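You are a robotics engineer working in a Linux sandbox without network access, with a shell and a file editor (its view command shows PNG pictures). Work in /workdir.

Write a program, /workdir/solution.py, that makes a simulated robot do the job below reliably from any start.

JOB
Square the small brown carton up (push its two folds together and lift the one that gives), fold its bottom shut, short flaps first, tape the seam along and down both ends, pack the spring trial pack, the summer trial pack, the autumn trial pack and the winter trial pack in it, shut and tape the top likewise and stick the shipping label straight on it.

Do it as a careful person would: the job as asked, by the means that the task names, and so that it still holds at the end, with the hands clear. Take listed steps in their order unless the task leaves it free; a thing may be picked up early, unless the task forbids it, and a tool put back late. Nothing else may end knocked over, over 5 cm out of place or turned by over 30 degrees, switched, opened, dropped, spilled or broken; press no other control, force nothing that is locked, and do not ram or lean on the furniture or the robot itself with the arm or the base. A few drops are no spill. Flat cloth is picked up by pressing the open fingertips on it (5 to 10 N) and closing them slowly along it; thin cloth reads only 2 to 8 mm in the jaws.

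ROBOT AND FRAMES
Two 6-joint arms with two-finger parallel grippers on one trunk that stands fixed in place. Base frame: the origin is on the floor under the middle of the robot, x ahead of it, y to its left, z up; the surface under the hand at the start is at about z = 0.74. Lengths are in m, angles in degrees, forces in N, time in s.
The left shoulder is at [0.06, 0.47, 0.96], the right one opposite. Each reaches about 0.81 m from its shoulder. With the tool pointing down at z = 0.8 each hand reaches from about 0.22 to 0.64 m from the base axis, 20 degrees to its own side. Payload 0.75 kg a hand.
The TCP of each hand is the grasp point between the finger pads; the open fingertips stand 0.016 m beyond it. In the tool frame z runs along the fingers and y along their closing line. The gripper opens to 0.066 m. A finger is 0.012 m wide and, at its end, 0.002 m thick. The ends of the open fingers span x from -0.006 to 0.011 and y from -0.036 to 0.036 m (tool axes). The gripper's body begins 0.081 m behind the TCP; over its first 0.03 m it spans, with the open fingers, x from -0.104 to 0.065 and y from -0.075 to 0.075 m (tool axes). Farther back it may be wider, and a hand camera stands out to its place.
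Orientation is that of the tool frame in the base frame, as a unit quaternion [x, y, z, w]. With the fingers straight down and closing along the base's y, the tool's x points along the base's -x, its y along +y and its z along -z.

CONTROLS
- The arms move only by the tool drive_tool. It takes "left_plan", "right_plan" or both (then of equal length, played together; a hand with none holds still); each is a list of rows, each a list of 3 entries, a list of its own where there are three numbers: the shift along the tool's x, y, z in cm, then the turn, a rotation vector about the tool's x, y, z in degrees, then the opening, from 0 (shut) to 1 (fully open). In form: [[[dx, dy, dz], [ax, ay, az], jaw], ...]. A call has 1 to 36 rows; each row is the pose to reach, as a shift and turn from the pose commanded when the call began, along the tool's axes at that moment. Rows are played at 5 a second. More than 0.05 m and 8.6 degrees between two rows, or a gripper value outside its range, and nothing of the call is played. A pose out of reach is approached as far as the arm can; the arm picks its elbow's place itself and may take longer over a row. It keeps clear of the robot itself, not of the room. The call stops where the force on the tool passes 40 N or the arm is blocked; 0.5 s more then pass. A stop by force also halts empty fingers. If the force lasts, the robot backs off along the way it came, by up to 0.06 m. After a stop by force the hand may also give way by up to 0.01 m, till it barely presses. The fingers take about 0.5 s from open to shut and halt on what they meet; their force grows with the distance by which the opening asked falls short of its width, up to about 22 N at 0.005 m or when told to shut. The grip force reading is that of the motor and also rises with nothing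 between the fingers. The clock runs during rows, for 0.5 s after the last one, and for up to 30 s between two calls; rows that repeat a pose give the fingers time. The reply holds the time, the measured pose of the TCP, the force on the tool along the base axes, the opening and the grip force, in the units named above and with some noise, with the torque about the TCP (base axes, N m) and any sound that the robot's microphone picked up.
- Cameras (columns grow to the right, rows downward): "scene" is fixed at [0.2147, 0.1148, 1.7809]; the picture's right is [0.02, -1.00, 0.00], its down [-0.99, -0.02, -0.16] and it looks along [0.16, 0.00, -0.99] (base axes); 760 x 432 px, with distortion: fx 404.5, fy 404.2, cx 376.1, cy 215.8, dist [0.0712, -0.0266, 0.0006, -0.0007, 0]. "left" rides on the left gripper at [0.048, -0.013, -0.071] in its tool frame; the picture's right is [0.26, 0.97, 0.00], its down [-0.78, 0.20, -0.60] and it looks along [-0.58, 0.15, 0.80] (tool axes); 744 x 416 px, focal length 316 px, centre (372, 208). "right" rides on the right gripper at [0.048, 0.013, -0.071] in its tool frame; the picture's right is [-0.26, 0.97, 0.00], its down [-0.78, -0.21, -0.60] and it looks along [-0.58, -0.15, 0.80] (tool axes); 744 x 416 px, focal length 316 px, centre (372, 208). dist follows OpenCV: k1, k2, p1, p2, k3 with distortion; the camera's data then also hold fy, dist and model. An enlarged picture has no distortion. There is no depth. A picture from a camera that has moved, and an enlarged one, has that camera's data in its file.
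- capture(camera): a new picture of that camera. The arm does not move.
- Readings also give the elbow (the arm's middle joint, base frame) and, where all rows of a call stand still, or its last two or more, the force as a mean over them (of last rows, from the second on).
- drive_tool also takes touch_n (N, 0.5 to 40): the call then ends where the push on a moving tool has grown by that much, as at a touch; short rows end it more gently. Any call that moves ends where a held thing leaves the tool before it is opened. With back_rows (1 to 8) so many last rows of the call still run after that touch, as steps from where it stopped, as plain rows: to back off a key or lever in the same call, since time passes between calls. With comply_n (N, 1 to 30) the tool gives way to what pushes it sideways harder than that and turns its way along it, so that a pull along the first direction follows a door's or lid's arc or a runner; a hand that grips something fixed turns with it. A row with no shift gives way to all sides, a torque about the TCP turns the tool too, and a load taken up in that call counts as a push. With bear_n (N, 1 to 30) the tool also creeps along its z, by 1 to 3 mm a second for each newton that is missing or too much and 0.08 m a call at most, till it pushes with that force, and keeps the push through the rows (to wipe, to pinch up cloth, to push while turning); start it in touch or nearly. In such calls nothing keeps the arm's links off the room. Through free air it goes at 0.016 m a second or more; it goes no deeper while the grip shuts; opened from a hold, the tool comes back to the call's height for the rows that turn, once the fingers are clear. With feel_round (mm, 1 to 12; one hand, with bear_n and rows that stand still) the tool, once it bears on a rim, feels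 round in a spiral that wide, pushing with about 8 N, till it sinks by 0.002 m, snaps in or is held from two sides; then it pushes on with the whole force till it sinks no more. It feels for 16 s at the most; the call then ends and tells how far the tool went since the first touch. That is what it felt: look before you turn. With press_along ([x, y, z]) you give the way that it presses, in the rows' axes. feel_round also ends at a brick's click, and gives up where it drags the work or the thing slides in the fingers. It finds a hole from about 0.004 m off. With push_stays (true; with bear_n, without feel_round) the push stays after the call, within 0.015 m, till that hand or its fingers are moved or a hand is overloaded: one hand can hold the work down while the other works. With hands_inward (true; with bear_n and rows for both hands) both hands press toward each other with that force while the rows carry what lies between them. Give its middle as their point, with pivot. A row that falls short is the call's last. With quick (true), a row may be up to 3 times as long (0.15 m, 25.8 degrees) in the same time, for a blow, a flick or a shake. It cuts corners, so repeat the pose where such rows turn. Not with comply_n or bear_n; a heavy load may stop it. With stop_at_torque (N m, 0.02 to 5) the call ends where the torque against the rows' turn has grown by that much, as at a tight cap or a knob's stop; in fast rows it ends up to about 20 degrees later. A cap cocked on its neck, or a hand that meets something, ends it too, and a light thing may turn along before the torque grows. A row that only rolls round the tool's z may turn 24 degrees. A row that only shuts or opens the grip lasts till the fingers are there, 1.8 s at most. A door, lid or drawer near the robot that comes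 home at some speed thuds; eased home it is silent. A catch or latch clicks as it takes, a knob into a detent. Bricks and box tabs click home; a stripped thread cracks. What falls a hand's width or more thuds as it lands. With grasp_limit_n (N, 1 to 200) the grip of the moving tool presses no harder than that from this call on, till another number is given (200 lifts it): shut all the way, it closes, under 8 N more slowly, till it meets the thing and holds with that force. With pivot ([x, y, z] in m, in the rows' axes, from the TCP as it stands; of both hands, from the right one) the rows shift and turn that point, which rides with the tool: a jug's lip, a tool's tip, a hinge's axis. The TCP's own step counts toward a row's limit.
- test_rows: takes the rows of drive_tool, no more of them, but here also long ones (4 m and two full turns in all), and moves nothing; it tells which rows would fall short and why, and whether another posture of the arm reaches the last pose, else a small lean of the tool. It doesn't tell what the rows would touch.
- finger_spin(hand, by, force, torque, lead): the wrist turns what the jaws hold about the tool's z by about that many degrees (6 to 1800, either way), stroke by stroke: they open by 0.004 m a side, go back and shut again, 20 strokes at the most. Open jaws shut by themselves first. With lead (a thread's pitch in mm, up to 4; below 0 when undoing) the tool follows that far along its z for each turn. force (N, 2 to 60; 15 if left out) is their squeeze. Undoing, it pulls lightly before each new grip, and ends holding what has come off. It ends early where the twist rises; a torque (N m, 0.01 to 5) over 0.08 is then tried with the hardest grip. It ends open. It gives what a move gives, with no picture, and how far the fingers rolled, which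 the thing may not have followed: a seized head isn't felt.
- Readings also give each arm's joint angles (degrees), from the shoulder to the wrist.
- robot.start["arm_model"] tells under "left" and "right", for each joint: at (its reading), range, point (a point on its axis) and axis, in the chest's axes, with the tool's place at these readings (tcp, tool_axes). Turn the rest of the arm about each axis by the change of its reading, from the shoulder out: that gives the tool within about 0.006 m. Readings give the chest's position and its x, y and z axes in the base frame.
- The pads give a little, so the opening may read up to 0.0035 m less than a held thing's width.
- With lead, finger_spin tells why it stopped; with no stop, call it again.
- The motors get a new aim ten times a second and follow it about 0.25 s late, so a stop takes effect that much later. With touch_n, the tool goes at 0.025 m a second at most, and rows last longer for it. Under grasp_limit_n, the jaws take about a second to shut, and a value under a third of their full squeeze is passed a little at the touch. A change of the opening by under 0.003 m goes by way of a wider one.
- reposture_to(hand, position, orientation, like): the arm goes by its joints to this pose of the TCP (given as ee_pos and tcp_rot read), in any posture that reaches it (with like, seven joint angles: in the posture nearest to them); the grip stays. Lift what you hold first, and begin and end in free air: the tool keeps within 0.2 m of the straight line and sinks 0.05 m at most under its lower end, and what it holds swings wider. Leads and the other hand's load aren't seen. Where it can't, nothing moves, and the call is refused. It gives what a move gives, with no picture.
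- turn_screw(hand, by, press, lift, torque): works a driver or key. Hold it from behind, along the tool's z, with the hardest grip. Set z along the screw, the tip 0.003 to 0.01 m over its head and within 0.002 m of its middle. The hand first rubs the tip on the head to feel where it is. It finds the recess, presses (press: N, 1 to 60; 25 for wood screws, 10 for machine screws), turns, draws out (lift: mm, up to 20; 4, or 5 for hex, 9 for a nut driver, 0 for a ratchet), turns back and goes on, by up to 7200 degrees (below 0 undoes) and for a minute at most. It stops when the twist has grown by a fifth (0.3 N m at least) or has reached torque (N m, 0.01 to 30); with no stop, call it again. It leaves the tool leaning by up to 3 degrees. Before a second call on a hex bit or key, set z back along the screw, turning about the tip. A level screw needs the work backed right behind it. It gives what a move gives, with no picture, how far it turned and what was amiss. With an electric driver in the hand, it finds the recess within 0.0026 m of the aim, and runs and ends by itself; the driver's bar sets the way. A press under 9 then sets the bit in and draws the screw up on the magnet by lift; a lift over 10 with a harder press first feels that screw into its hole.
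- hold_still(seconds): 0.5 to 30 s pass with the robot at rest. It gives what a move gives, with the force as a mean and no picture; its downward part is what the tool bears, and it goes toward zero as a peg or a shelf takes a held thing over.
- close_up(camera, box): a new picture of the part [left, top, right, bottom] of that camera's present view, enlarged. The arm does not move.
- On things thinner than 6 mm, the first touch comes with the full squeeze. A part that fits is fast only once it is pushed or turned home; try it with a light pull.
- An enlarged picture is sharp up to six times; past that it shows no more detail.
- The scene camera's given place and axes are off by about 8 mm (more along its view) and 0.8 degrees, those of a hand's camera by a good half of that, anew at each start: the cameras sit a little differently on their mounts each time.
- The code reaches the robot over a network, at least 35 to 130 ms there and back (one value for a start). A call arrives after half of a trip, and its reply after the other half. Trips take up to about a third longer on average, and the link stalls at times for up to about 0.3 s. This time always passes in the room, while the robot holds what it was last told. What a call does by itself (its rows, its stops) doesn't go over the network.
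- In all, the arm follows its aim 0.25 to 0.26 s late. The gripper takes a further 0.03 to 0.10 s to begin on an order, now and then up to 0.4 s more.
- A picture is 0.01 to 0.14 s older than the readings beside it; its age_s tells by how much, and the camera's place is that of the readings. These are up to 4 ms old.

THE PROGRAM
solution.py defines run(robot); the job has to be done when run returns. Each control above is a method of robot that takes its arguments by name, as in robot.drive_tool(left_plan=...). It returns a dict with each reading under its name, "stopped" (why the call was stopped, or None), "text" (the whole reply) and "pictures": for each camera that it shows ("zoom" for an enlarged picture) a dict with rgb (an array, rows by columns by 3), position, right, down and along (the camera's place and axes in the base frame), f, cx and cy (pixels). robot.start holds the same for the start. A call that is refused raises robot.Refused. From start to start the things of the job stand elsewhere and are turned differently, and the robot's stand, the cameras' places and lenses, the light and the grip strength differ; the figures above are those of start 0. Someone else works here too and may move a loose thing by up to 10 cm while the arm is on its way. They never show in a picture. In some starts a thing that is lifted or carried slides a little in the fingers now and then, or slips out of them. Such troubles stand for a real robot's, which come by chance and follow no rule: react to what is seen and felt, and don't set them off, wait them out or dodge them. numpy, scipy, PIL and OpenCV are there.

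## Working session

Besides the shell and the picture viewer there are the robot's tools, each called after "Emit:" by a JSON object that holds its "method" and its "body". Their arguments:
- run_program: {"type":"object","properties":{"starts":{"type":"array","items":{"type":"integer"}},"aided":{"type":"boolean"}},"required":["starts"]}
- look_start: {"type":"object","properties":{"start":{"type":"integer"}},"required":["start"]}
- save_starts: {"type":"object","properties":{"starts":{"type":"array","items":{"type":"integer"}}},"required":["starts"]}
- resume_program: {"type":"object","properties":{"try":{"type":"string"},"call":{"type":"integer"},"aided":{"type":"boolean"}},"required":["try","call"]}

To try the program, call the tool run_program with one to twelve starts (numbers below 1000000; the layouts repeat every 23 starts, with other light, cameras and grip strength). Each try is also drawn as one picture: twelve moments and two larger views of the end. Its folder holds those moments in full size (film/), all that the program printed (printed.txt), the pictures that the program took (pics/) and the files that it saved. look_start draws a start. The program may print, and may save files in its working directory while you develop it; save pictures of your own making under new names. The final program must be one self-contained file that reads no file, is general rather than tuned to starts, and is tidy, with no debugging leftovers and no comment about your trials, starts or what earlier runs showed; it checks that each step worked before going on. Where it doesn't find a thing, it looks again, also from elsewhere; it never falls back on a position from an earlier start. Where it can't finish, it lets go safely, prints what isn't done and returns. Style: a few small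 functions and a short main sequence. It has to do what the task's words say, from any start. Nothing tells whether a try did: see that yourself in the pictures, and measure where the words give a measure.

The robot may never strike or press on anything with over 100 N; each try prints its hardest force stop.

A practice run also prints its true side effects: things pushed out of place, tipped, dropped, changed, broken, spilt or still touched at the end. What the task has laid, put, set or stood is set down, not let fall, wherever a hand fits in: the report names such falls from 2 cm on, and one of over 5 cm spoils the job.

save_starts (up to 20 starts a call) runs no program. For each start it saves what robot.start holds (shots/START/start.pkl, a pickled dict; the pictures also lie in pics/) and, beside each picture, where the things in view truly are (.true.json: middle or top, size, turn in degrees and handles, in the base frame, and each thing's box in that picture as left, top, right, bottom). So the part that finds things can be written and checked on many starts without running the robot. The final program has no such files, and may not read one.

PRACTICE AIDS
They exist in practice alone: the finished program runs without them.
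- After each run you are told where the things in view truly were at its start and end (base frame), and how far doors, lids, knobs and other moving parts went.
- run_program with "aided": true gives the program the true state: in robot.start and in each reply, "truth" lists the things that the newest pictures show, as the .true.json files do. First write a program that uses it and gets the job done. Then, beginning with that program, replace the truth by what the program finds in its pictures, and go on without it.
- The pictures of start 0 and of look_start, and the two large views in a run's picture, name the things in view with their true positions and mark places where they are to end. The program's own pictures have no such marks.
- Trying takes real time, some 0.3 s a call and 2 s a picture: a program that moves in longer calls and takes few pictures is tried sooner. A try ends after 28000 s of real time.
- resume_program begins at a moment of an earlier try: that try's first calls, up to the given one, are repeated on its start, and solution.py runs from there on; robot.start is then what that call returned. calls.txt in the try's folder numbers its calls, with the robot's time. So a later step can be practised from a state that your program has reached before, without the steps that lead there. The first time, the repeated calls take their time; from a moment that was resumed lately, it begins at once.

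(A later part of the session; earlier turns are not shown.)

Emit:
{"method": "run_program", "body": {"starts": [242,270,255,274,241,273,268,267,272,239], "aided": true}}

```text
start 242: the program ran to its end; ended at 1190 s after 990 calls; force stops 0; side effects: none; picture: runs/100_start242/film.png
truly, at the start (base frame, m): small brown carton middle [0.369, -0.063, 0.742], turned -82.0 degrees; spring trial pack middle [0.336, 0.341, 0.76], turned 54.0 degrees; small brown carton inside top [0.325, -0.068, 0.818], turned -82.0 degrees; summer trial pack middle [0.368, 0.179, 0.76], turned 5.0 degrees; autumn trial pack middle [0.467, 0.372, 0.76], turned 123.0 degrees; winter trial pack middle [0.468, 0.219, 0.76], turned -4.0 degrees; shipping label middle [0.566, 0.208, 0.815], turned -107.0 degrees; small brown carton left bottom flap middle [0.281, -0.039, 0.748], turned to 0.0 degrees (shut 90.0, open 0.0); small brown carton left wall middle [0.365, -0.028, 0.748], turned to 2.0 degrees (shut 90.0, open 0.0); small brown carton front bottom flap middle [0.281, -0.074, 0.742], turned to 0.0 degrees (shut 90.0, open 0.0); small brown carton left top flap middle [0.449, -0.016, 0.748], turned to 0.0 degrees (shut 90.0, open 0.0); small brown carton front top flap middle [0.458, -0.051, 0.742], turned to 0.0 degrees (shut 90.0, open 0.0); small brown carton back bottom flap middle [0.301, -0.223, 0.751], turned to 0.0 degrees (shut 90.0, open 0.0); small brown carton back wall middle [0.39, -0.211, 0.751], turned to 178.0 degrees (shut 90.0, open 0.0); small brown carton back top flap middle [0.478, -0.199, 0.751], turned to 0.0 degrees (shut 90.0, open 0.0); label feeder middle [0.591, 0.2, 0.777], turned -107.0 degrees
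truly, at the end (base frame, m): small brown carton middle [0.296, -0.171, 0.866], turned -50.0 degrees; spring trial pack middle [0.336, 0.341, 0.76], turned 54.0 degrees; small brown carton inside top [0.355, -0.122, 0.911], turned -50.0 degrees; summer trial pack middle [0.584, 0.404, 0.76], turned 30.0 degrees; autumn trial pack middle [0.467, 0.372, 0.76], turned 123.0 degrees; winter trial pack middle [0.424, 0.242, 0.76], turned 90.0 degrees; shipping label middle [0.566, 0.208, 0.815], turned -107.0 degrees; small brown carton right bottom flap middle [0.403, -0.178, 0.913], turned to 90.0 degrees (shut 90.0, open 0.0); small brown carton front bottom flap middle [0.325, -0.147, 0.917], turned to 90.3 degrees (shut 90.0, open 0.0); small brown carton right wall middle [0.428, -0.208, 0.866], turned to 89.0 degrees (shut 90.0, open 0.0); small brown carton front top flap middle [0.296, -0.171, 0.778], turned to 0.3 degrees (shut 90.0, open 0.0); small brown carton back bottom flap middle [0.386, -0.098, 0.917], turned to 90.3 degrees (shut 90.0, open 0.0); small brown carton right top flap middle [0.427, -0.208, 0.782], turned to -0.0 degrees (shut 90.0, open 0.0); small brown carton left bottom flap middle [0.307, -0.067, 0.913], turned to 90.0 degrees (shut 90.0, open 0.0); small brown carton back wall middle [0.415, -0.074, 0.866], turned to 91.0 degrees (shut 90.0, open 0.0); small brown carton left wall middle [0.283, -0.037, 0.866], turned to 89.0 degrees (shut 90.0, open 0.0)
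truly, parts that move: small brown carton left bottom flap turns from 90 (shut) to 0 (open) degrees: 0 at the start, -7.4 to 104 on the way, 90 at the end; small brown carton left wall turns from 90 (shut) to 0 (open) degrees: 2 at the start, 2 to 135 on the way, 89 at the end; small brown carton front bottom flap turns from 90 (shut) to 0 (open) degrees: 0 at the start, -1.5 to 90.3 on the way, 90.3 at the end; small brown carton left top flap turns from 90 (shut) to 0 (open) degrees: 0 at the start, 0 to 6.2 on the way, 0.9 at the end; small brown carton front top flap turns from 90 (shut) to 0 (open) degrees: 0 at the start, -2.1 to 5.2 on the way, 0.3 at the end; small brown carton back bottom flap turns from 90 (shut) to 0 (open) degrees: 0 at the start, -1.5 to 90.3 on the way, 90.3 at the end; small brown carton back wall turns from 90 (shut) to 0 (open) degrees: 178 at the start, 45 to 178 on the way, 91 at the end; small brown carton back top flap turns from 90 (shut) to 0 (open) degrees: 0 at the start, -3.1 to 8.2 on the way, -0 at the end
tape seam: the tape does not run down both ends
tape seam: the tape does not stick
tape seam: the tape does not stick
tape seam: the tape does not stick

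start 270: the program ran to its end; ended at 1334 s after 1181 calls; force stops 0; side effects: none; picture: runs/100_start270/film.png
truly, at the start (base frame, m): small brown carton middle [0.45, -0.045, 0.742], turned -90.0 degrees; spring trial pack middle [0.491, 0.368, 0.76], turned -33.0 degrees; small brown carton inside top [0.405, -0.045, 0.818], turned -90.0 degrees; summer trial pack middle [0.389, 0.096, 0.76], turned 90.0 degrees; autumn trial pack middle [0.331, 0.26, 0.76], turned -12.0 degrees; winter trial pack middle [0.502, 0.12, 0.76], turned -88.0 degrees; shipping label middle [0.605, 0.23, 0.815], turned -90.0 degrees; small brown carton left bottom flap middle [0.365, -0.01, 0.748], turned to 0.0 degrees (shut 90.0, open 0.0); small brown carton front bottom flap middle [0.361, -0.045, 0.742], turned to 0.0 degrees (shut 90.0, open 0.0); small brown carton left wall middle [0.45, -0.01, 0.748], turned to 2.0 degrees (shut 90.0, open 0.0); small brown carton back bottom flap middle [0.361, -0.195, 0.751], turned to 0.0 degrees (shut 90.0, open 0.0); small brown carton left top flap middle [0.535, -0.01, 0.748], turned to 0.0 degrees (shut 90.0, open 0.0); small brown carton back wall middle [0.45, -0.195, 0.751], turned to 178.0 degrees (shut 90.0, open 0.0); small brown carton front top flap middle [0.539, -0.045, 0.742], turned to 0.0 degrees (shut 90.0, open 0.0); small brown carton back top flap middle [0.539, -0.195, 0.751], turned to 0.0 degrees (shut 90.0, open 0.0); label feeder middle [0.631, 0.23, 0.777], turned -90.0 degrees
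truly, at the end (base frame, m): small brown carton middle [0.323, -0.192, 0.866], turned -44.0 degrees; spring trial pack middle [0.491, 0.368, 0.76], turned -33.0 degrees; small brown carton inside top [0.376, -0.137, 0.911], turned -44.0 degrees; summer trial pack middle [0.45, 0.258, 0.76], turned 60.0 degrees; autumn trial pack middle [0.331, 0.26, 0.76], turned -12.0 degrees; winter trial pack middle [0.375, 0.399, 0.76], turned -60.0 degrees; shipping label middle [0.605, 0.23, 0.815], turned -90.0 degrees; small brown carton front bottom flap middle [0.349, -0.164, 0.917], turned to 89.8 degrees (shut 90.0, open 0.0); small brown carton right bottom flap middle [0.43, -0.188, 0.913], turned to 90.0 degrees (shut 90.0, open 0.0); small brown carton right wall middle [0.457, -0.215, 0.866], turned to 89.2 degrees (shut 90.0, open 0.0); small brown carton front top flap middle [0.323, -0.192, 0.778], turned to -0.6 degrees (shut 90.0, open 0.0); red tape gun middle [0.488, -0.461, 0.769], turned 15.0 degrees; small brown carton left bottom flap middle [0.324, -0.086, 0.913], turned to 90.0 degrees (shut 90.0, open 0.0); small brown carton back bottom flap middle [0.404, -0.11, 0.917], turned to 90.3 degrees (shut 90.0, open 0.0); small brown carton right top flap middle [0.457, -0.215, 0.782], turned to -0.0 degrees (shut 90.0, open 0.0); small brown carton left wall middle [0.296, -0.059, 0.866], turned to 89.2 degrees (shut 90.0, open 0.0)
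truly, parts that move: small brown carton left bottom flap turns from 90 (shut) to 0 (open) degrees: 0 at the start, -5.5 to 104.4 on the way, 90 at the end; small brown carton front bottom flap turns from 90 (shut) to 0 (open) degrees: 0 at the start, 0 to 90.3 on the way, 89.8 at the end; small brown carton left wall turns from 90 (shut) to 0 (open) degrees: 2 at the start, 2 to 135 on the way, 89.2 at the end; small brown carton back bottom flap turns from 90 (shut) to 0 (open) degrees: 0 at the start, 0 to 90.3 on the way, 90.3 at the end; small brown carton left top flap turns from 90 (shut) to 0 (open) degrees: 0 at the start, 0 to 2.3 on the way, 0.5 at the end; small brown carton back wall turns from 90 (shut) to 0 (open) degrees: 178 at the start, 45 to 178 on the way, 90.8 at the end; small brown carton front top flap turns from 90 (shut) to 0 (open) degrees: 0 at the start, -2.4 to 5 on the way, -0.6 at the end; small brown carton back top flap turns from 90 (shut) to 0 (open) degrees: 0 at the start, -3.6 to 1.1 on the way, 0.7 at the end
tape seam: the tape does not run down both ends
tape seam: the tape does not run down both ends
tape seam: the tape does not run down both ends
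tape seam: the tape does not run down both ends

start 255: the program ran to its end; ended at 596 s after 410 calls; force stops 0; side effects: none; picture: runs/100_start255/film.png
truly, at the start (base frame, m): spring trial pack middle [0.426, 0.154, 0.76], turned 113.0 degrees; small brown carton inside top [0.355, -0.045, 0.818], turned -90.0 degrees; summer trial pack middle [0.271, 0.159, 0.76], turned -18.0 degrees; autumn trial pack middle [0.437, 0.348, 0.76], turned -51.0 degrees; winter trial pack middle [0.578, 0.106, 0.76], turned -167.0 degrees; shipping label middle [0.555, 0.23, 0.815], turned -90.0 degrees; small brown carton left bottom flap middle [0.315, -0.01, 0.748], turned to 0.0 degrees (shut 90.0, open 0.0); small brown carton front bottom flap middle [0.311, -0.045, 0.742], turned to 0.0 degrees (shut 90.0, open 0.0); small brown carton left wall middle [0.4, -0.01, 0.748], turned to 2.0 degrees (shut 90.0, open 0.0); label feeder middle [0.581, 0.23, 0.777], turned -90.0 degrees; small brown carton back bottom flap middle [0.311, -0.195, 0.751], turned to 0.0 degrees (shut 90.0, open 0.0); small brown carton left top flap middle [0.485, -0.01, 0.748], turned to 0.0 degrees (shut 90.0, open 0.0); small brown carton back wall middle [0.4, -0.195, 0.751], turned to 178.0 degrees (shut 90.0, open 0.0); small brown carton front top flap middle [0.489, -0.045, 0.742], turned to 0.0 degrees (shut 90.0, open 0.0); small brown carton back top flap middle [0.489, -0.195, 0.751], turned to 0.0 degrees (shut 90.0, open 0.0)
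truly, at the end (base frame, m): small brown carton middle [0.316, -0.2, 0.866], turned -42.0 degrees; spring trial pack middle [0.291, 0.337, 0.76], turned 59.0 degrees; small brown carton inside top [0.366, -0.142, 0.911], turned -42.0 degrees; summer trial pack middle [0.548, 0.397, 0.76], turned 120.0 degrees; autumn trial pack middle [0.437, 0.348, 0.76], turned -51.0 degrees; winter trial pack middle [0.43, 0.239, 0.76], turned 90.0 degrees; shipping label middle [0.555, 0.23, 0.815], turned -90.0 degrees; small brown carton front bottom flap middle [0.341, -0.171, 0.917], turned to 90.2 degrees (shut 90.0, open 0.0); small brown carton right bottom flap middle [0.422, -0.191, 0.913], turned to 90.0 degrees (shut 90.0, open 0.0); red tape gun middle [0.419, -0.474, 0.769], turned 11.0 degrees; small brown carton right wall middle [0.45, -0.216, 0.866], turned to 89.7 degrees (shut 90.0, open 0.0); small brown carton front top flap middle [0.316, -0.199, 0.778], turned to 1.6 degrees (shut 90.0, open 0.0); small brown carton left bottom flap middle [0.311, -0.093, 0.913], turned to 90.0 degrees (shut 90.0, open 0.0); small brown carton back bottom flap middle [0.392, -0.113, 0.917], turned to 90.3 degrees (shut 90.0, open 0.0); small brown carton right top flap middle [0.45, -0.216, 0.782], turned to -0.0 degrees (shut 90.0, open 0.0); small brown carton left wall middle [0.283, -0.068, 0.866], turned to 89.7 degrees (shut 90.0, open 0.0)
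truly, parts that move: small brown carton left bottom flap turns from 90 (shut) to 0 (open) degrees: 0 at the start, -7.8 to 104.9 on the way, 90 at the end; small brown carton front bottom flap turns from 90 (shut) to 0 (open) degrees: 0 at the start, 0 to 90.3 on the way, 90.2 at the end; small brown carton left wall turns from 90 (shut) to 0 (open) degrees: 2 at the start, 2 to 135 on the way, 89.7 at the end; small brown carton back bottom flap turns from 90 (shut) to 0 (open) degrees: 0 at the start, -0.3 to 90.3 on the way, 90.3 at the end; small brown carton left top flap turns from 90 (shut) to 0 (open) degrees: 0 at the start, 0 to 4.9 on the way, 1 at the end; small brown carton back wall turns from 90 (shut) to 0 (open) degrees: 178 at the start, 45 to 178 on the way, 90.3 at the end; small brown carton front top flap turns from 90 (shut) to 0 (open) degrees: 0 at the start, -0.4 to 4.6 on the way, 1.6 at the end; small brown carton back top flap turns from 90 (shut) to 0 (open) degrees: 0 at the start, -3.1 to 0 on the way, -0.8 at the end
set aside: a finger has come down on the spring pack

start 274: the program ran to its end; ended at 606 s after 452 calls; force stops 0; side effects: none; picture: runs/100_start274/film.png
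truly, at the start (base frame, m): spring trial pack middle [0.394, 0.375, 0.76], turned 46.0 degrees; small brown carton inside top [0.368, -0.083, 0.818], turned -82.0 degrees; summer trial pack middle [0.333, 0.224, 0.76], turned -175.0 degrees; autumn trial pack middle [0.417, 0.261, 0.76], turned 5.0 degrees; winter trial pack middle [0.439, 0.14, 0.76], turned -23.0 degrees; shipping label middle [0.543, 0.276, 0.815], turned -89.0 degrees; small brown carton left bottom flap middle [0.323, -0.054, 0.748], turned to 0.0 degrees (shut 90.0, open 0.0); label feeder middle [0.569, 0.277, 0.777], turned -89.0 degrees; small brown carton front bottom flap middle [0.324, -0.089, 0.742], turned to 0.0 degrees (shut 90.0, open 0.0); small brown carton left wall middle [0.407, -0.042, 0.748], turned to 2.0 degrees (shut 90.0, open 0.0); small brown carton back bottom flap middle [0.344, -0.238, 0.751], turned to 0.0 degrees (shut 90.0, open 0.0); small brown carton left top flap middle [0.491, -0.031, 0.748], turned to 0.0 degrees (shut 90.0, open 0.0); small brown carton back wall middle [0.432, -0.226, 0.751], turned to 178.0 degrees (shut 90.0, open 0.0); small brown carton front top flap middle [0.5, -0.065, 0.742], turned to 0.0 degrees (shut 90.0, open 0.0); small brown carton right bottom flap middle [0.353, -0.272, 0.744], turned to -0.0 degrees (shut 90.0, open 0.0); small brown carton right wall middle [0.437, -0.261, 0.744], turned to 2.0 degrees (shut 90.0, open 0.0)
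truly, at the end (base frame, m): small brown carton middle [0.335, -0.198, 0.866], turned -41.0 degrees; spring trial pack middle [0.394, 0.375, 0.76], turned 46.0 degrees; small brown carton inside top [0.385, -0.14, 0.911], turned -41.0 degrees; summer trial pack middle [0.333, 0.224, 0.76], turned -175.0 degrees; autumn trial pack middle [0.417, 0.261, 0.76], turned 5.0 degrees; winter trial pack middle [0.283, 0.419, 0.76], turned 89.0 degrees; shipping label middle [0.543, 0.276, 0.815], turned -89.0 degrees; red tape gun middle [0.449, -0.425, 0.769], turned 21.0 degrees; small brown carton front bottom flap middle [0.36, -0.169, 0.917], turned to 90.2 degrees (shut 90.0, open 0.0); label feeder middle [0.569, 0.277, 0.777], turned -89.0 degrees; small brown carton right bottom flap middle [0.442, -0.188, 0.913], turned to 89.9 degrees (shut 90.0, open 0.0); small brown carton right wall middle [0.471, -0.214, 0.866], turned to 89.0 degrees (shut 90.0, open 0.0); small brown carton front top flap middle [0.335, -0.197, 0.778], turned to 1.6 degrees (shut 90.0, open 0.0)
truly, parts that move: small brown carton left bottom flap turns from 90 (shut) to 0 (open) degrees: 0 at the start, -5.6 to 104.8 on the way, 89.9 at the end; small brown carton front bottom flap turns from 90 (shut) to 0 (open) degrees: 0 at the start, -1.5 to 90.3 on the way, 90.2 at the end; small brown carton left wall turns from 90 (shut) to 0 (open) degrees: 2 at the start, 2 to 135 on the way, 89 at the end; small brown carton back bottom flap turns from 90 (shut) to 0 (open) degrees: 0 at the start, -1.5 to 90.3 on the way, 90.2 at the end; small brown carton left top flap turns from 90 (shut) to 0 (open) degrees: 0 at the start, 0 to 4.7 on the way, 0.9 at the end; small brown carton back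 wall turns from 90 (shut) to 0 (open) degrees: 178 at the start, 45 to 178 on the way, 91 at the end; small brown carton front top flap turns from 90 (shut) to 0 (open) degrees: 0 at the start, -0.7 to 7.3 on the way, 1.6 at the end; small brown carton right bottom flap turns from 90 (shut) to 0 (open) degrees: -0 at the start, -9.7 to 90 on the way, 89.9 at the end

start 241: the program ran to its end; ended at 730 s after 560 calls; force stops 0; side effects: none; picture: runs/100_start241/film.png
truly, at the start (base frame, m): small brown carton middle [0.387, -0.12, 0.742], turned -88.0 degrees; spring trial pack middle [0.31, 0.357, 0.76], turned -109.0 degrees; small brown carton inside top [0.343, -0.122, 0.818], turned -88.0 degrees; summer trial pack middle [0.29, 0.193, 0.76], turned 73.0 degrees; autumn trial pack middle [0.442, 0.344, 0.76], turned 149.0 degrees; winter trial pack middle [0.438, 0.142, 0.76], turned 128.0 degrees; shipping label middle [0.575, 0.172, 0.815], turned -97.0 degrees; small brown carton left bottom flap middle [0.301, -0.088, 0.748], turned to 0.0 degrees (shut 90.0, open 0.0); small brown carton left wall middle [0.386, -0.085, 0.748], turned to 2.0 degrees (shut 90.0, open 0.0); small brown carton front bottom flap middle [0.298, -0.123, 0.742], turned to 0.0 degrees (shut 90.0, open 0.0); label feeder middle [0.601, 0.168, 0.777], turned -97.0 degrees; small brown carton left top flap middle [0.471, -0.083, 0.748], turned to 0.0 degrees (shut 90.0, open 0.0); small brown carton front top flap middle [0.476, -0.118, 0.742], turned to 0.0 degrees (shut 90.0, open 0.0); small brown carton back bottom flap middle [0.303, -0.273, 0.751], turned to 0.0 degrees (shut 90.0, open 0.0); small brown carton back wall middle [0.392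, -0.27, 0.751], turned to 178.0 degrees (shut 90.0, open 0.0); small brown carton back top flap middle [0.48, -0.267, 0.751], turned to 0.0 degrees (shut 90.0, open 0.0)
truly, at the end (base frame, m): small brown carton middle [0.338, -0.199, 0.866], turned -38.0 degrees; spring trial pack middle [0.31, 0.357, 0.76], turned -109.0 degrees; small brown carton inside top [0.385, -0.138, 0.911], turned -38.0 degrees; summer trial pack middle [0.547, 0.408, 0.76], turned 31.0 degrees; autumn trial pack middle [0.442, 0.344, 0.76], turned 149.0 degrees; winter trial pack middle [0.27, 0.263, 0.76], turned 92.0 degrees; shipping label middle [0.575, 0.172, 0.815], turned -97.0 degrees; small brown carton front bottom flap middle [0.361, -0.169, 0.917], turned to 90.1 degrees (shut 90.0, open 0.0); small brown carton right bottom flap middle [0.447, -0.184, 0.913], turned to 90.0 degrees (shut 90.0, open 0.0); red tape gun middle [0.421, -0.504, 0.769], turned 16.0 degrees; small brown carton right wall middle [0.476, -0.208, 0.866], turned to 87.4 degrees (shut 90.0, open 0.0); small brown carton front top flap middle [0.338, -0.199, 0.778], turned to 0.1 degrees (shut 90.0, open 0.0); small brown carton left bottom flap middle [0.328, -0.096, 0.913], turned to 90.0 degrees (shut 90.0, open 0.0); small brown carton back bottom flap middle [0.414, -0.111, 0.917], turned to 90.3 degrees (shut 90.0, open 0.0); small brown carton right top flap middle [0.476, -0.209, 0.782], turned to -0.5 degrees (shut 90.0, open 0.0); small brown carton left wall middle [0.299, -0.072, 0.866], turned to 87.4 degrees (shut 90.0, open 0.0)
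truly, parts that move: small brown carton left bottom flap turns from 90 (shut) to 0 (open) degrees: 0 at the start, -5.1 to 105.1 on the way, 90 at the end; small brown carton left wall turns from 90 (shut) to 0 (open) degrees: 2 at the start, 2 to 135 on the way, 87.4 at the end; small brown carton front bottom flap turns from 90 (shut) to 0 (open) degrees: 0 at the start, 0 to 90.3 on the way, 90.1 at the end; small brown carton left top flap turns from 90 (shut) to 0 (open) degrees: 0 at the start, 0 to 0 on the way, 0 at the end; small brown carton front top flap turns from 90 (shut) to 0 (open) degrees: 0 at the start, -1.6 to 4.9 on the way, 0.1 at the end; small brown carton back bottom flap turns from 90 (shut) to 0 (open) degrees: 0 at the start, -0.8 to 90.3 on the way, 90.3 at the end; small brown carton back wall turns from 90 (shut) to 0 (open) degrees: 178 at the start, 45 to 178 on the way, 92.6 at the end; small brown carton back top flap turns from 90 (shut) to 0 (open) degrees: 0 at the start, -3.4 to 0 on the way, -3.4 at the end
tape seam: the tape gun has slipped out of the fingers

start 273: the program ran to its end; ended at 749 s after 548 calls; force stops 0; side effects: none; picture: runs/100_start273/film.png
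truly, at the start (base frame, m): spring trial pack middle [0.305, 0.27, 0.76], turned -88.0 degrees; small brown carton inside top [0.355, -0.045, 0.818], turned -90.0 degrees; summer trial pack middle [0.377, 0.191, 0.76], turned -106.0 degrees; autumn trial pack middle [0.43, 0.27, 0.76], turned -91.0 degrees; winter trial pack middle [0.441, 0.348, 0.76], turned 96.0 degrees; shipping label middle [0.555, 0.23, 0.815], turned -90.0 degrees; small brown carton left bottom flap middle [0.315, -0.01, 0.748], turned to 0.0 degrees (shut 90.0, open 0.0); small brown carton front bottom flap middle [0.311, -0.045, 0.742], turned to 0.0 degrees (shut 90.0, open 0.0); small brown carton left wall middle [0.4, -0.01, 0.748], turned to 2.0 degrees (shut 90.0, open 0.0); label feeder middle [0.581, 0.23, 0.777], turned -90.0 degrees; small brown carton back bottom flap middle [0.311, -0.195, 0.751], turned to 0.0 degrees (shut 90.0, open 0.0); small brown carton left top flap middle [0.485, -0.01, 0.748], turned to 0.0 degrees (shut 90.0, open 0.0); small brown carton front top flap middle [0.489, -0.045, 0.742], turned to 0.0 degrees (shut 90.0, open 0.0); small brown carton back wall middle [0.4, -0.195, 0.751], turned to 178.0 degrees (shut 90.0, open 0.0); small brown carton back top flap middle [0.489, -0.195, 0.751], turned to 0.0 degrees (shut 90.0, open 0.0)
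truly, at the end (base frame, m): small brown carton middle [0.301, -0.176, 0.866], turned -48.0 degrees; spring trial pack middle [0.305, 0.27, 0.76], turned -88.0 degrees; small brown carton inside top [0.358, -0.125, 0.911], turned -48.0 degrees; summer trial pack middle [0.308, 0.42, 0.76], turned -90.0 degrees; autumn trial pack middle [0.43, 0.27, 0.76], turned -91.0 degrees; winter trial pack middle [0.441, 0.348, 0.76], turned 96.0 degrees; shipping label middle [0.555, 0.23, 0.815], turned -90.0 degrees; small brown carton front bottom flap middle [0.33, -0.15, 0.917], turned to 90.1 degrees (shut 90.0, open 0.0); small brown carton right bottom flap middle [0.409, -0.18, 0.913], turned to 90.0 degrees (shut 90.0, open 0.0); small brown carton right wall middle [0.434, -0.209, 0.866], turned to 88.5 degrees (shut 90.0, open 0.0); red tape gun middle [0.502, -0.444, 0.767], turned 106.0 degrees; small brown carton front top flap middle [0.301, -0.176, 0.778], turned to -0.1 degrees (shut 90.0, open 0.0); small brown carton back bottom flap middle [0.39, -0.102, 0.917], turned to 90.3 degrees (shut 90.0, open 0.0); small brown carton right top flap middle [0.434, -0.209, 0.782], turned to 0.0 degrees (shut 90.0, open 0.0); small brown carton left bottom flap middle [0.31, -0.071, 0.913], turned to 90.0 degrees (shut 90.0, open 0.0); small brown carton back wall middle [0.418, -0.076, 0.866], turned to 91.5 degrees (shut 90.0, open 0.0)
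truly, parts that move: small brown carton left bottom flap turns from 90 (shut) to 0 (open) degrees: 0 at the start, -7.1 to 104.8 on the way, 90 at the end; small brown carton front bottom flap turns from 90 (shut) to 0 (open) degrees: 0 at the start, -0.6 to 90.3 on the way, 90.1 at the end; small brown carton left wall turns from 90 (shut) to 0 (open) degrees: 2 at the start, 2 to 135 on the way, 88.5 at the end; small brown carton back bottom flap turns from 90 (shut) to 0 (open) degrees: 0 at the start, -0.4 to 90.3 on the way, 90.3 at the end; small brown carton left top flap turns from 90 (shut) to 0 (open) degrees: 0 at the start, 0 to 2.8 on the way, 0.8 at the end; small brown carton front top flap turns from 90 (shut) to 0 (open) degrees: 0 at the start, -2.1 to 4.2 on the way, -0.1 at the end; small brown carton back wall turns from 90 (shut) to 0 (open) degrees: 178 at the start, 45 to 178 on the way, 91.5 at the end; small brown carton back top flap turns from 90 (shut) to 0 (open) degrees: 0 at the start, -2.6 to 0 on the way, -2.6 at the end
tape seam: the tape gun has slipped out of the fingers
tape seam: the tape gun has slipped out of the fingers
tape seam: the tape gun is not seen
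tape seam: the tape gun is not seen
tape seam: the tape gun is not seen

start 268: the program ran to its end; ended at 961 s after 701 calls; force stops 1, the hardest at 42 N; side effects: none; picture: runs/100_start268/film.png
truly, at the start (base frame, m): small brown carton middle [0.459, -0.066, 0.742], turned -104.0 degrees; spring trial pack middle [0.283, 0.343, 0.76], turned -18.0 degrees; small brown carton inside top [0.416, -0.055, 0.818], turned -104.0 degrees; summer trial pack middle [0.338, 0.15, 0.76], turned -15.0 degrees; autumn trial pack middle [0.476, 0.328, 0.76], turned -133.0 degrees; winter trial pack middle [0.464, 0.158, 0.76], turned -41.0 degrees; shipping label middle [0.617, 0.159, 0.815], turned -76.0 degrees; small brown carton left bottom flap middle [0.385, -0.011, 0.748], turned to 0.0 degrees (shut 90.0, open 0.0); small brown carton front bottom flap middle [0.373, -0.044, 0.742], turned to 0.0 degrees (shut 90.0, open 0.0); small brown carton left wall middle [0.468, -0.032, 0.748], turned to 2.0 degrees (shut 90.0, open 0.0); small brown carton back bottom flap middle [0.336, -0.19, 0.751], turned to 0.0 degrees (shut 90.0, open 0.0); small brown carton back wall middle [0.422, -0.211, 0.751], turned to 178.0 degrees (shut 90.0, open 0.0); small brown carton left top flap middle [0.55, -0.053, 0.748], turned to 0.0 degrees (shut 90.0, open 0.0); small brown carton front top flap middle [0.545, -0.088, 0.742], turned to 0.0 degrees (shut 90.0, open 0.0); small brown carton back top flap middle [0.508, -0.233, 0.751], turned to 0.0 degrees (shut 90.0, open 0.0); label feeder middle [0.642, 0.165, 0.777], turned -76.0 degrees
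truly, at the end (base frame, m): small brown carton middle [0.33, -0.18, 0.866], turned -43.0 degrees; spring trial pack middle [0.283, 0.343, 0.76], turned -18.0 degrees; small brown carton inside top [0.383, -0.124, 0.911], turned -43.0 degrees; summer trial pack middle [0.375, 0.279, 0.76], turned 59.0 degrees; autumn trial pack middle [0.476, 0.328, 0.76], turned -133.0 degrees; winter trial pack middle [0.561, 0.417, 0.76], turned -90.0 degrees; shipping label middle [0.617, 0.159, 0.815], turned -76.0 degrees; small brown carton front bottom flap middle [0.356, -0.152, 0.917], turned to 90.0 degrees (shut 90.0, open 0.0); small brown carton right bottom flap middle [0.437, -0.174, 0.913], turned to 89.7 degrees (shut 90.0, open 0.0); small brown carton right wall middle [0.465, -0.2, 0.866], turned to 89.6 degrees (shut 90.0, open 0.0); small brown carton front top flap middle [0.33, -0.18, 0.778], turned to -0.2 degrees (shut 90.0, open 0.0); small brown carton left bottom flap middle [0.329, -0.074, 0.913], turned to 89.7 degrees (shut 90.0, open 0.0); small brown carton back bottom flap middle [0.41, -0.096, 0.917], turned to 90.0 degrees (shut 90.0, open 0.0); small brown carton right top flap middle [0.464, -0.2, 0.781], turned to 1.0 degrees (shut 90.0, open 0.0); small brown carton left wall middle [0.301, -0.048, 0.866], turned to 89.6 degrees (shut 90.0, open 0.0); small brown carton back wall middle [0.436, -0.068, 0.866], turned to 90.4 degrees (shut 90.0, open 0.0)
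truly, parts that move: small brown carton left bottom flap turns from 90 (shut) to 0 (open) degrees: 0 at the start, -8.7 to 104.2 on the way, 89.7 at the end; small brown carton front bottom flap turns from 90 (shut) to 0 (open) degrees: 0 at the start, -0.7 to 90.3 on the way, 90 at the end; small brown carton left wall turns from 90 (shut) to 0 (open) degrees: 2 at the start, 2 to 135 on the way, 89.6 at the end; small brown carton back bottom flap turns from 90 (shut) to 0 (open) degrees: 0 at the start, -0.2 to 90.3 on the way, 90 at the end; small brown carton back wall turns from 90 (shut) to 0 (open) degrees: 178 at the start, 45 to 178 on the way, 90.4 at the end; small brown carton left top flap turns from 90 (shut) to 0 (open) degrees: 0 at the start, 0 to 3.1 on the way, 0.7 at the end; small brown carton front top flap turns from 90 (shut) to 0 (open) degrees: 0 at the start, -2.5 to 3.5 on the way, -0.2 at the end; small brown carton back top flap turns from 90 (shut) to 0 (open) degrees: 0 at the start, -1.8 to 2.5 on the way, 0.8 at the end
tape seam: the tape gun has slipped out of the fingers
tape seam: the tape gun has slipped out of the fingers
tape seam: the tape gun does not stay where it was seen
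tape seam: the tape gun does not stay where it was seen
tape seam: the tape gun does not stay where it was seen

start 267: the program ran to its end; ended at 1149 s after 995 calls; force stops 0; side effects: none; picture: runs/100_start267/film.png
truly, at the start (base frame, m): small brown carton middle [0.462, -0.097, 0.742], turned -69.0 degrees; spring trial pack middle [0.413, 0.293, 0.76], turned -151.0 degrees; small brown carton inside top [0.42, -0.113, 0.818], turned -69.0 degrees; summer trial pack middle [0.403, 0.133, 0.76], turned -70.0 degrees; autumn trial pack middle [0.547, 0.334, 0.76], turned -167.0 degrees; winter trial pack middle [0.548, 0.189, 0.76], turned -131.0 degrees; shipping label middle [0.674, 0.184, 0.815], turned -108.0 degrees; small brown carton left bottom flap middle [0.37, -0.094, 0.748], turned to 0.0 degrees (shut 90.0, open 0.0); small brown carton left wall middle [0.449, -0.064, 0.748], turned to 2.0 degrees (shut 90.0, open 0.0); small brown carton front bottom flap middle [0.379, -0.129, 0.742], turned to 0.0 degrees (shut 90.0, open 0.0); small brown carton left top flap middle [0.528, -0.033, 0.748], turned to 0.0 degrees (shut 90.0, open 0.0); small brown carton front top flap middle [0.545, -0.065, 0.742], turned to 0.0 degrees (shut 90.0, open 0.0); small brown carton back bottom flap middle [0.433, -0.268, 0.751], turned to 0.0 degrees (shut 90.0, open 0.0); small brown carton back wall middle [0.516, -0.236, 0.751], turned to 178.0 degrees (shut 90.0, open 0.0); small brown carton back top flap middle [0.599, -0.204, 0.751], turned to 0.0 degrees (shut 90.0, open 0.0)
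truly, at the end (base frame, m): small brown carton middle [0.326, -0.179, 0.866], turned -54.0 degrees; spring trial pack middle [0.413, 0.293, 0.76], turned -151.0 degrees; small brown carton inside top [0.388, -0.134, 0.911], turned -54.0 degrees; summer trial pack middle [0.436, 0.412, 0.76], turned -91.0 degrees; autumn trial pack middle [0.547, 0.334, 0.76], turned -167.0 degrees; winter trial pack middle [0.514, 0.232, 0.76], turned 178.0 degrees; shipping label middle [0.674, 0.184, 0.815], turned -108.0 degrees; small brown carton front bottom flap middle [0.357, -0.156, 0.917], turned to 90.1 degrees (shut 90.0, open 0.0); small brown carton right bottom flap middle [0.433, -0.193, 0.913], turned to 90.0 degrees (shut 90.0, open 0.0); small brown carton right wall middle [0.455, -0.224, 0.866], turned to 89.1 degrees (shut 90.0, open 0.0); small brown carton front top flap middle [0.326, -0.179, 0.778], turned to 0.5 degrees (shut 90.0, open 0.0); small brown carton back bottom flap middle [0.42, -0.112, 0.917], turned to 90.3 degrees (shut 90.0, open 0.0); small brown carton right top flap middle [0.455, -0.224, 0.782], turned to 0.4 degrees (shut 90.0, open 0.0); small brown carton left bottom flap middle [0.345, -0.075, 0.913], turned to 90.0 degrees (shut 90.0, open 0.0); red tape gun middle [0.523, -0.512, 0.769], turned -25.0 degrees; small brown carton back wall middle [0.451, -0.09, 0.866], turned to 90.9 degrees (shut 90.0, open 0.0)
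truly, parts that move: small brown carton left bottom flap turns from 90 (shut) to 0 (open) degrees: 0 at the start, -7.8 to 104.5 on the way, 90 at the end; small brown carton left wall turns from 90 (shut) to 0 (open) degrees: 2 at the start, 2 to 135 on the way, 89.1 at the end; small brown carton front bottom flap turns from 90 (shut) to 0 (open) degrees: 0 at the start, 0 to 90.3 on the way, 90.1 at the end; small brown carton left top flap turns from 90 (shut) to 0 (open) degrees: 0 at the start, -0.1 to 1.9 on the way, 0.9 at the end; small brown carton front top flap turns from 90 (shut) to 0 (open) degrees: 0 at the start, -1.5 to 4.5 on the way, 0.5 at the end; small brown carton back bottom flap turns from 90 (shut) to 0 (open) degrees: 0 at the start, -0.4 to 90.3 on the way, 90.3 at the end; small brown carton back wall turns from 90 (shut) to 0 (open) degrees: 178 at the start, 45 to 178 on the way, 90.9 at the end; small brown carton back top flap turns from 90 (shut) to 0 (open) degrees: 0 at the start, -2.4 to 2.4 on the way, -2.2 at the end
tape seam: a pose is out of reach
tape seam: the tape does not stick
tape seam: the tape does not stick
tape seam: the tape does not stick

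start 272: the program ran to its end; ended at 647 s after 465 calls; force stops 0; side effects: none; picture: runs/100_start272/film.png
truly, at the start (base frame, m): small brown carton middle [0.434, -0.071, 0.742], turned -62.0 degrees; spring trial pack middle [0.413, 0.264, 0.76], turned -78.0 degrees; small brown carton inside top [0.395, -0.091, 0.818], turned -62.0 degrees; summer trial pack middle [0.383, 0.127, 0.76], turned 3.0 degrees; autumn trial pack middle [0.527, 0.279, 0.76], turned -93.0 degrees; winter trial pack middle [0.493, 0.145, 0.76], turned -29.0 degrees; shipping label middle [0.664, 0.191, 0.815], turned -101.0 degrees; small brown carton left bottom flap middle [0.343, -0.079, 0.748], turned to 0.0 degrees (shut 90.0, open 0.0); small brown carton front bottom flap middle [0.356, -0.112, 0.742], turned to 0.0 degrees (shut 90.0, open 0.0); small brown carton left wall middle [0.418, -0.04, 0.748], turned to 2.0 degrees (shut 90.0, open 0.0); small brown carton back bottom flap middle [0.425, -0.245, 0.751], turned to 0.0 degrees (shut 90.0, open 0.0); small brown carton left top flap middle [0.493, 0.0, 0.748], turned to 0.0 degrees (shut 90.0, open 0.0); small brown carton back wall middle [0.504, -0.203, 0.751], turned to 178.0 degrees (shut 90.0, open 0.0); small brown carton front top flap middle [0.513, -0.029, 0.742], turned to 0.0 degrees (shut 90.0, open 0.0); small brown carton back top flap middle [0.583, -0.162, 0.751], turned to 0.0 degrees (shut 90.0, open 0.0); label feeder middle [0.689, 0.186, 0.777], turned -101.0 degrees
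truly, at the end (base frame, m): small brown carton middle [0.367, -0.21, 0.866], turned -40.0 degrees; spring trial pack middle [0.413, 0.264, 0.76], turned -78.0 degrees; small brown carton inside top [0.416, -0.151, 0.911], turned -40.0 degrees; summer trial pack middle [0.532, 0.416, 0.76], turned 90.0 degrees; autumn trial pack middle [0.527, 0.279, 0.76], turned -93.0 degrees; winter trial pack middle [0.413, 0.417, 0.76], turned 90.0 degrees; shipping label middle [0.664, 0.191, 0.815], turned -101.0 degrees; small brown carton front bottom flap middle [0.392, -0.181, 0.917], turned to 90.1 degrees (shut 90.0, open 0.0); small brown carton right bottom flap middle [0.473, -0.199, 0.913], turned to 90.0 degrees (shut 90.0, open 0.0); small brown carton front top flap middle [0.368, -0.21, 0.778], turned to 1.0 degrees (shut 90.0, open 0.0); small brown carton right wall middle [0.503, -0.223, 0.866], turned to 89.7 degrees (shut 90.0, open 0.0); small brown carton left bottom flap middle [0.36, -0.105, 0.913], turned to 90.0 degrees (shut 90.0, open 0.0); small brown carton back bottom flap middle [0.442, -0.122, 0.917], turned to 90.3 degrees (shut 90.0, open 0.0); red tape gun middle [0.529, -0.416, 0.769], turned 34.0 degrees; small brown carton left wall middle [0.331, -0.08, 0.866], turned to 89.7 degrees (shut 90.0, open 0.0); small brown carton back wall middle [0.466, -0.093, 0.866], turned to 90.3 degrees (shut 90.0, open 0.0)
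truly, parts that move: small brown carton left bottom flap turns from 90 (shut) to 0 (open) degrees: 0 at the start, -8.1 to 104.4 on the way, 90 at the end; small brown carton front bottom flap turns from 90 (shut) to 0 (open) degrees: 0 at the start, 0 to 90.3 on the way, 90.1 at the end; small brown carton left wall turns from 90 (shut) to 0 (open) degrees: 2 at the start, 2 to 135 on the way, 89.7 at the end; small brown carton back bottom flap turns from 90 (shut) to 0 (open) degrees: 0 at the start, 0 to 90.3 on the way, 90.3 at the end; small brown carton left top flap turns from 90 (shut) to 0 (open) degrees: 0 at the start, 0 to 5.6 on the way, 0.9 at the end; small brown carton back wall turns from 90 (shut) to 0 (open) degrees: 178 at the start, 45 to 178 on the way, 90.3 at the end; small brown carton front top flap turns from 90 (shut) to 0 (open) degrees: 0 at the start, -2.2 to 4.6 on the way, 1 at the end; small brown carton back top flap turns from 90 (shut) to 0 (open) degrees: 0 at the start, -2.9 to 0 on the way, -2.9 at the end

start 239: the program ran to its end; ended at 628 s after 428 calls; force stops 0; side effects: none; picture: runs/100_start239/film.png
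truly, at the start (base frame, m): spring trial pack middle [0.322, 0.327, 0.76], turned 33.0 degrees; small brown carton inside top [0.291, -0.086, 0.818], turned -77.0 degrees; summer trial pack middle [0.318, 0.205, 0.76], turned 76.0 degrees; autumn trial pack middle [0.445, 0.356, 0.76], turned 1.0 degrees; winter trial pack middle [0.443, 0.155, 0.76], turned -104.0 degrees; shipping label middle [0.588, 0.224, 0.815], turned -79.0 degrees; small brown carton left wall middle [0.327, -0.042, 0.748], turned to 2.0 degrees (shut 90.0, open 0.0); small brown carton left bottom flap middle [0.244, -0.061, 0.748], turned to 0.0 degrees (shut 90.0, open 0.0); small brown carton front bottom flap middle [0.248, -0.096, 0.742], turned to 0.0 degrees (shut 90.0, open 0.0); small brown carton left top flap middle [0.409, -0.022, 0.748], turned to 0.0 degrees (shut 90.0, open 0.0); small brown carton front top flap middle [0.421, -0.055, 0.742], turned to 0.0 degrees (shut 90.0, open 0.0); small brown carton back wall middle [0.37, -0.221, 0.751], turned to 178.0 degrees (shut 90.0, open 0.0); small brown carton back bottom flap middle [0.283, -0.242, 0.751], turned to 0.0 degrees (shut 90.0, open 0.0); small brown carton back top flap middle [0.456, -0.201, 0.751], turned to 0.0 degrees (shut 90.0, open 0.0); small brown carton right wall middle [0.378, -0.256, 0.744], turned to 2.0 degrees (shut 90.0, open 0.0); small brown carton right bottom flap middle [0.295, -0.275, 0.744], turned to -0.0 degrees (shut 90.0, open 0.0)
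truly, at the end (base frame, m): small brown carton middle [0.335, -0.198, 0.866], turned -39.0 degrees; spring trial pack middle [0.322, 0.327, 0.76], turned 33.0 degrees; small brown carton inside top [0.383, -0.138, 0.911], turned -39.0 degrees; summer trial pack middle [0.555, 0.416, 0.76], turned 90.0 degrees; autumn trial pack middle [0.445, 0.356, 0.76], turned 1.0 degrees; winter trial pack middle [0.357, 0.417, 0.76], turned -90.0 degrees; shipping label middle [0.588, 0.224, 0.815], turned -79.0 degrees
truly, parts that move: small brown carton left wall turns from 90 (shut) to 0 (open) degrees: 2 at the start, 2 to 135 on the way, 87.4 at the end; small brown carton left bottom flap turns from 90 (shut) to 0 (open) degrees: 0 at the start, -5.6 to 105 on the way, 89.8 at the end; small brown carton front bottom flap turns from 90 (shut) to 0 (open) degrees: 0 at the start, -1.5 to 90.3 on the way, 90.1 at the end; small brown carton left top flap turns from 90 (shut) to 0 (open) degrees: 0 at the start, 0 to 2.3 on the way, 1 at the end; small brown carton front top flap turns from 90 (shut) to 0 (open) degrees: 0 at the start, -1.6 to 4.9 on the way, 1.2 at the end; small brown carton back wall turns from 90 (shut) to 0 (open) degrees: 178 at the start, 45 to 178 on the way, 92.6 at the end; small brown carton back bottom flap turns from 90 (shut) to 0 (open) degrees: 0 at the start, -1.5 to 90.3 on the way, 90.1 at the end; small brown carton back top flap turns from 90 (shut) to 0 (open) degrees: 0 at the start, -3.5 to 0 on the way, -3.5 at the end
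```

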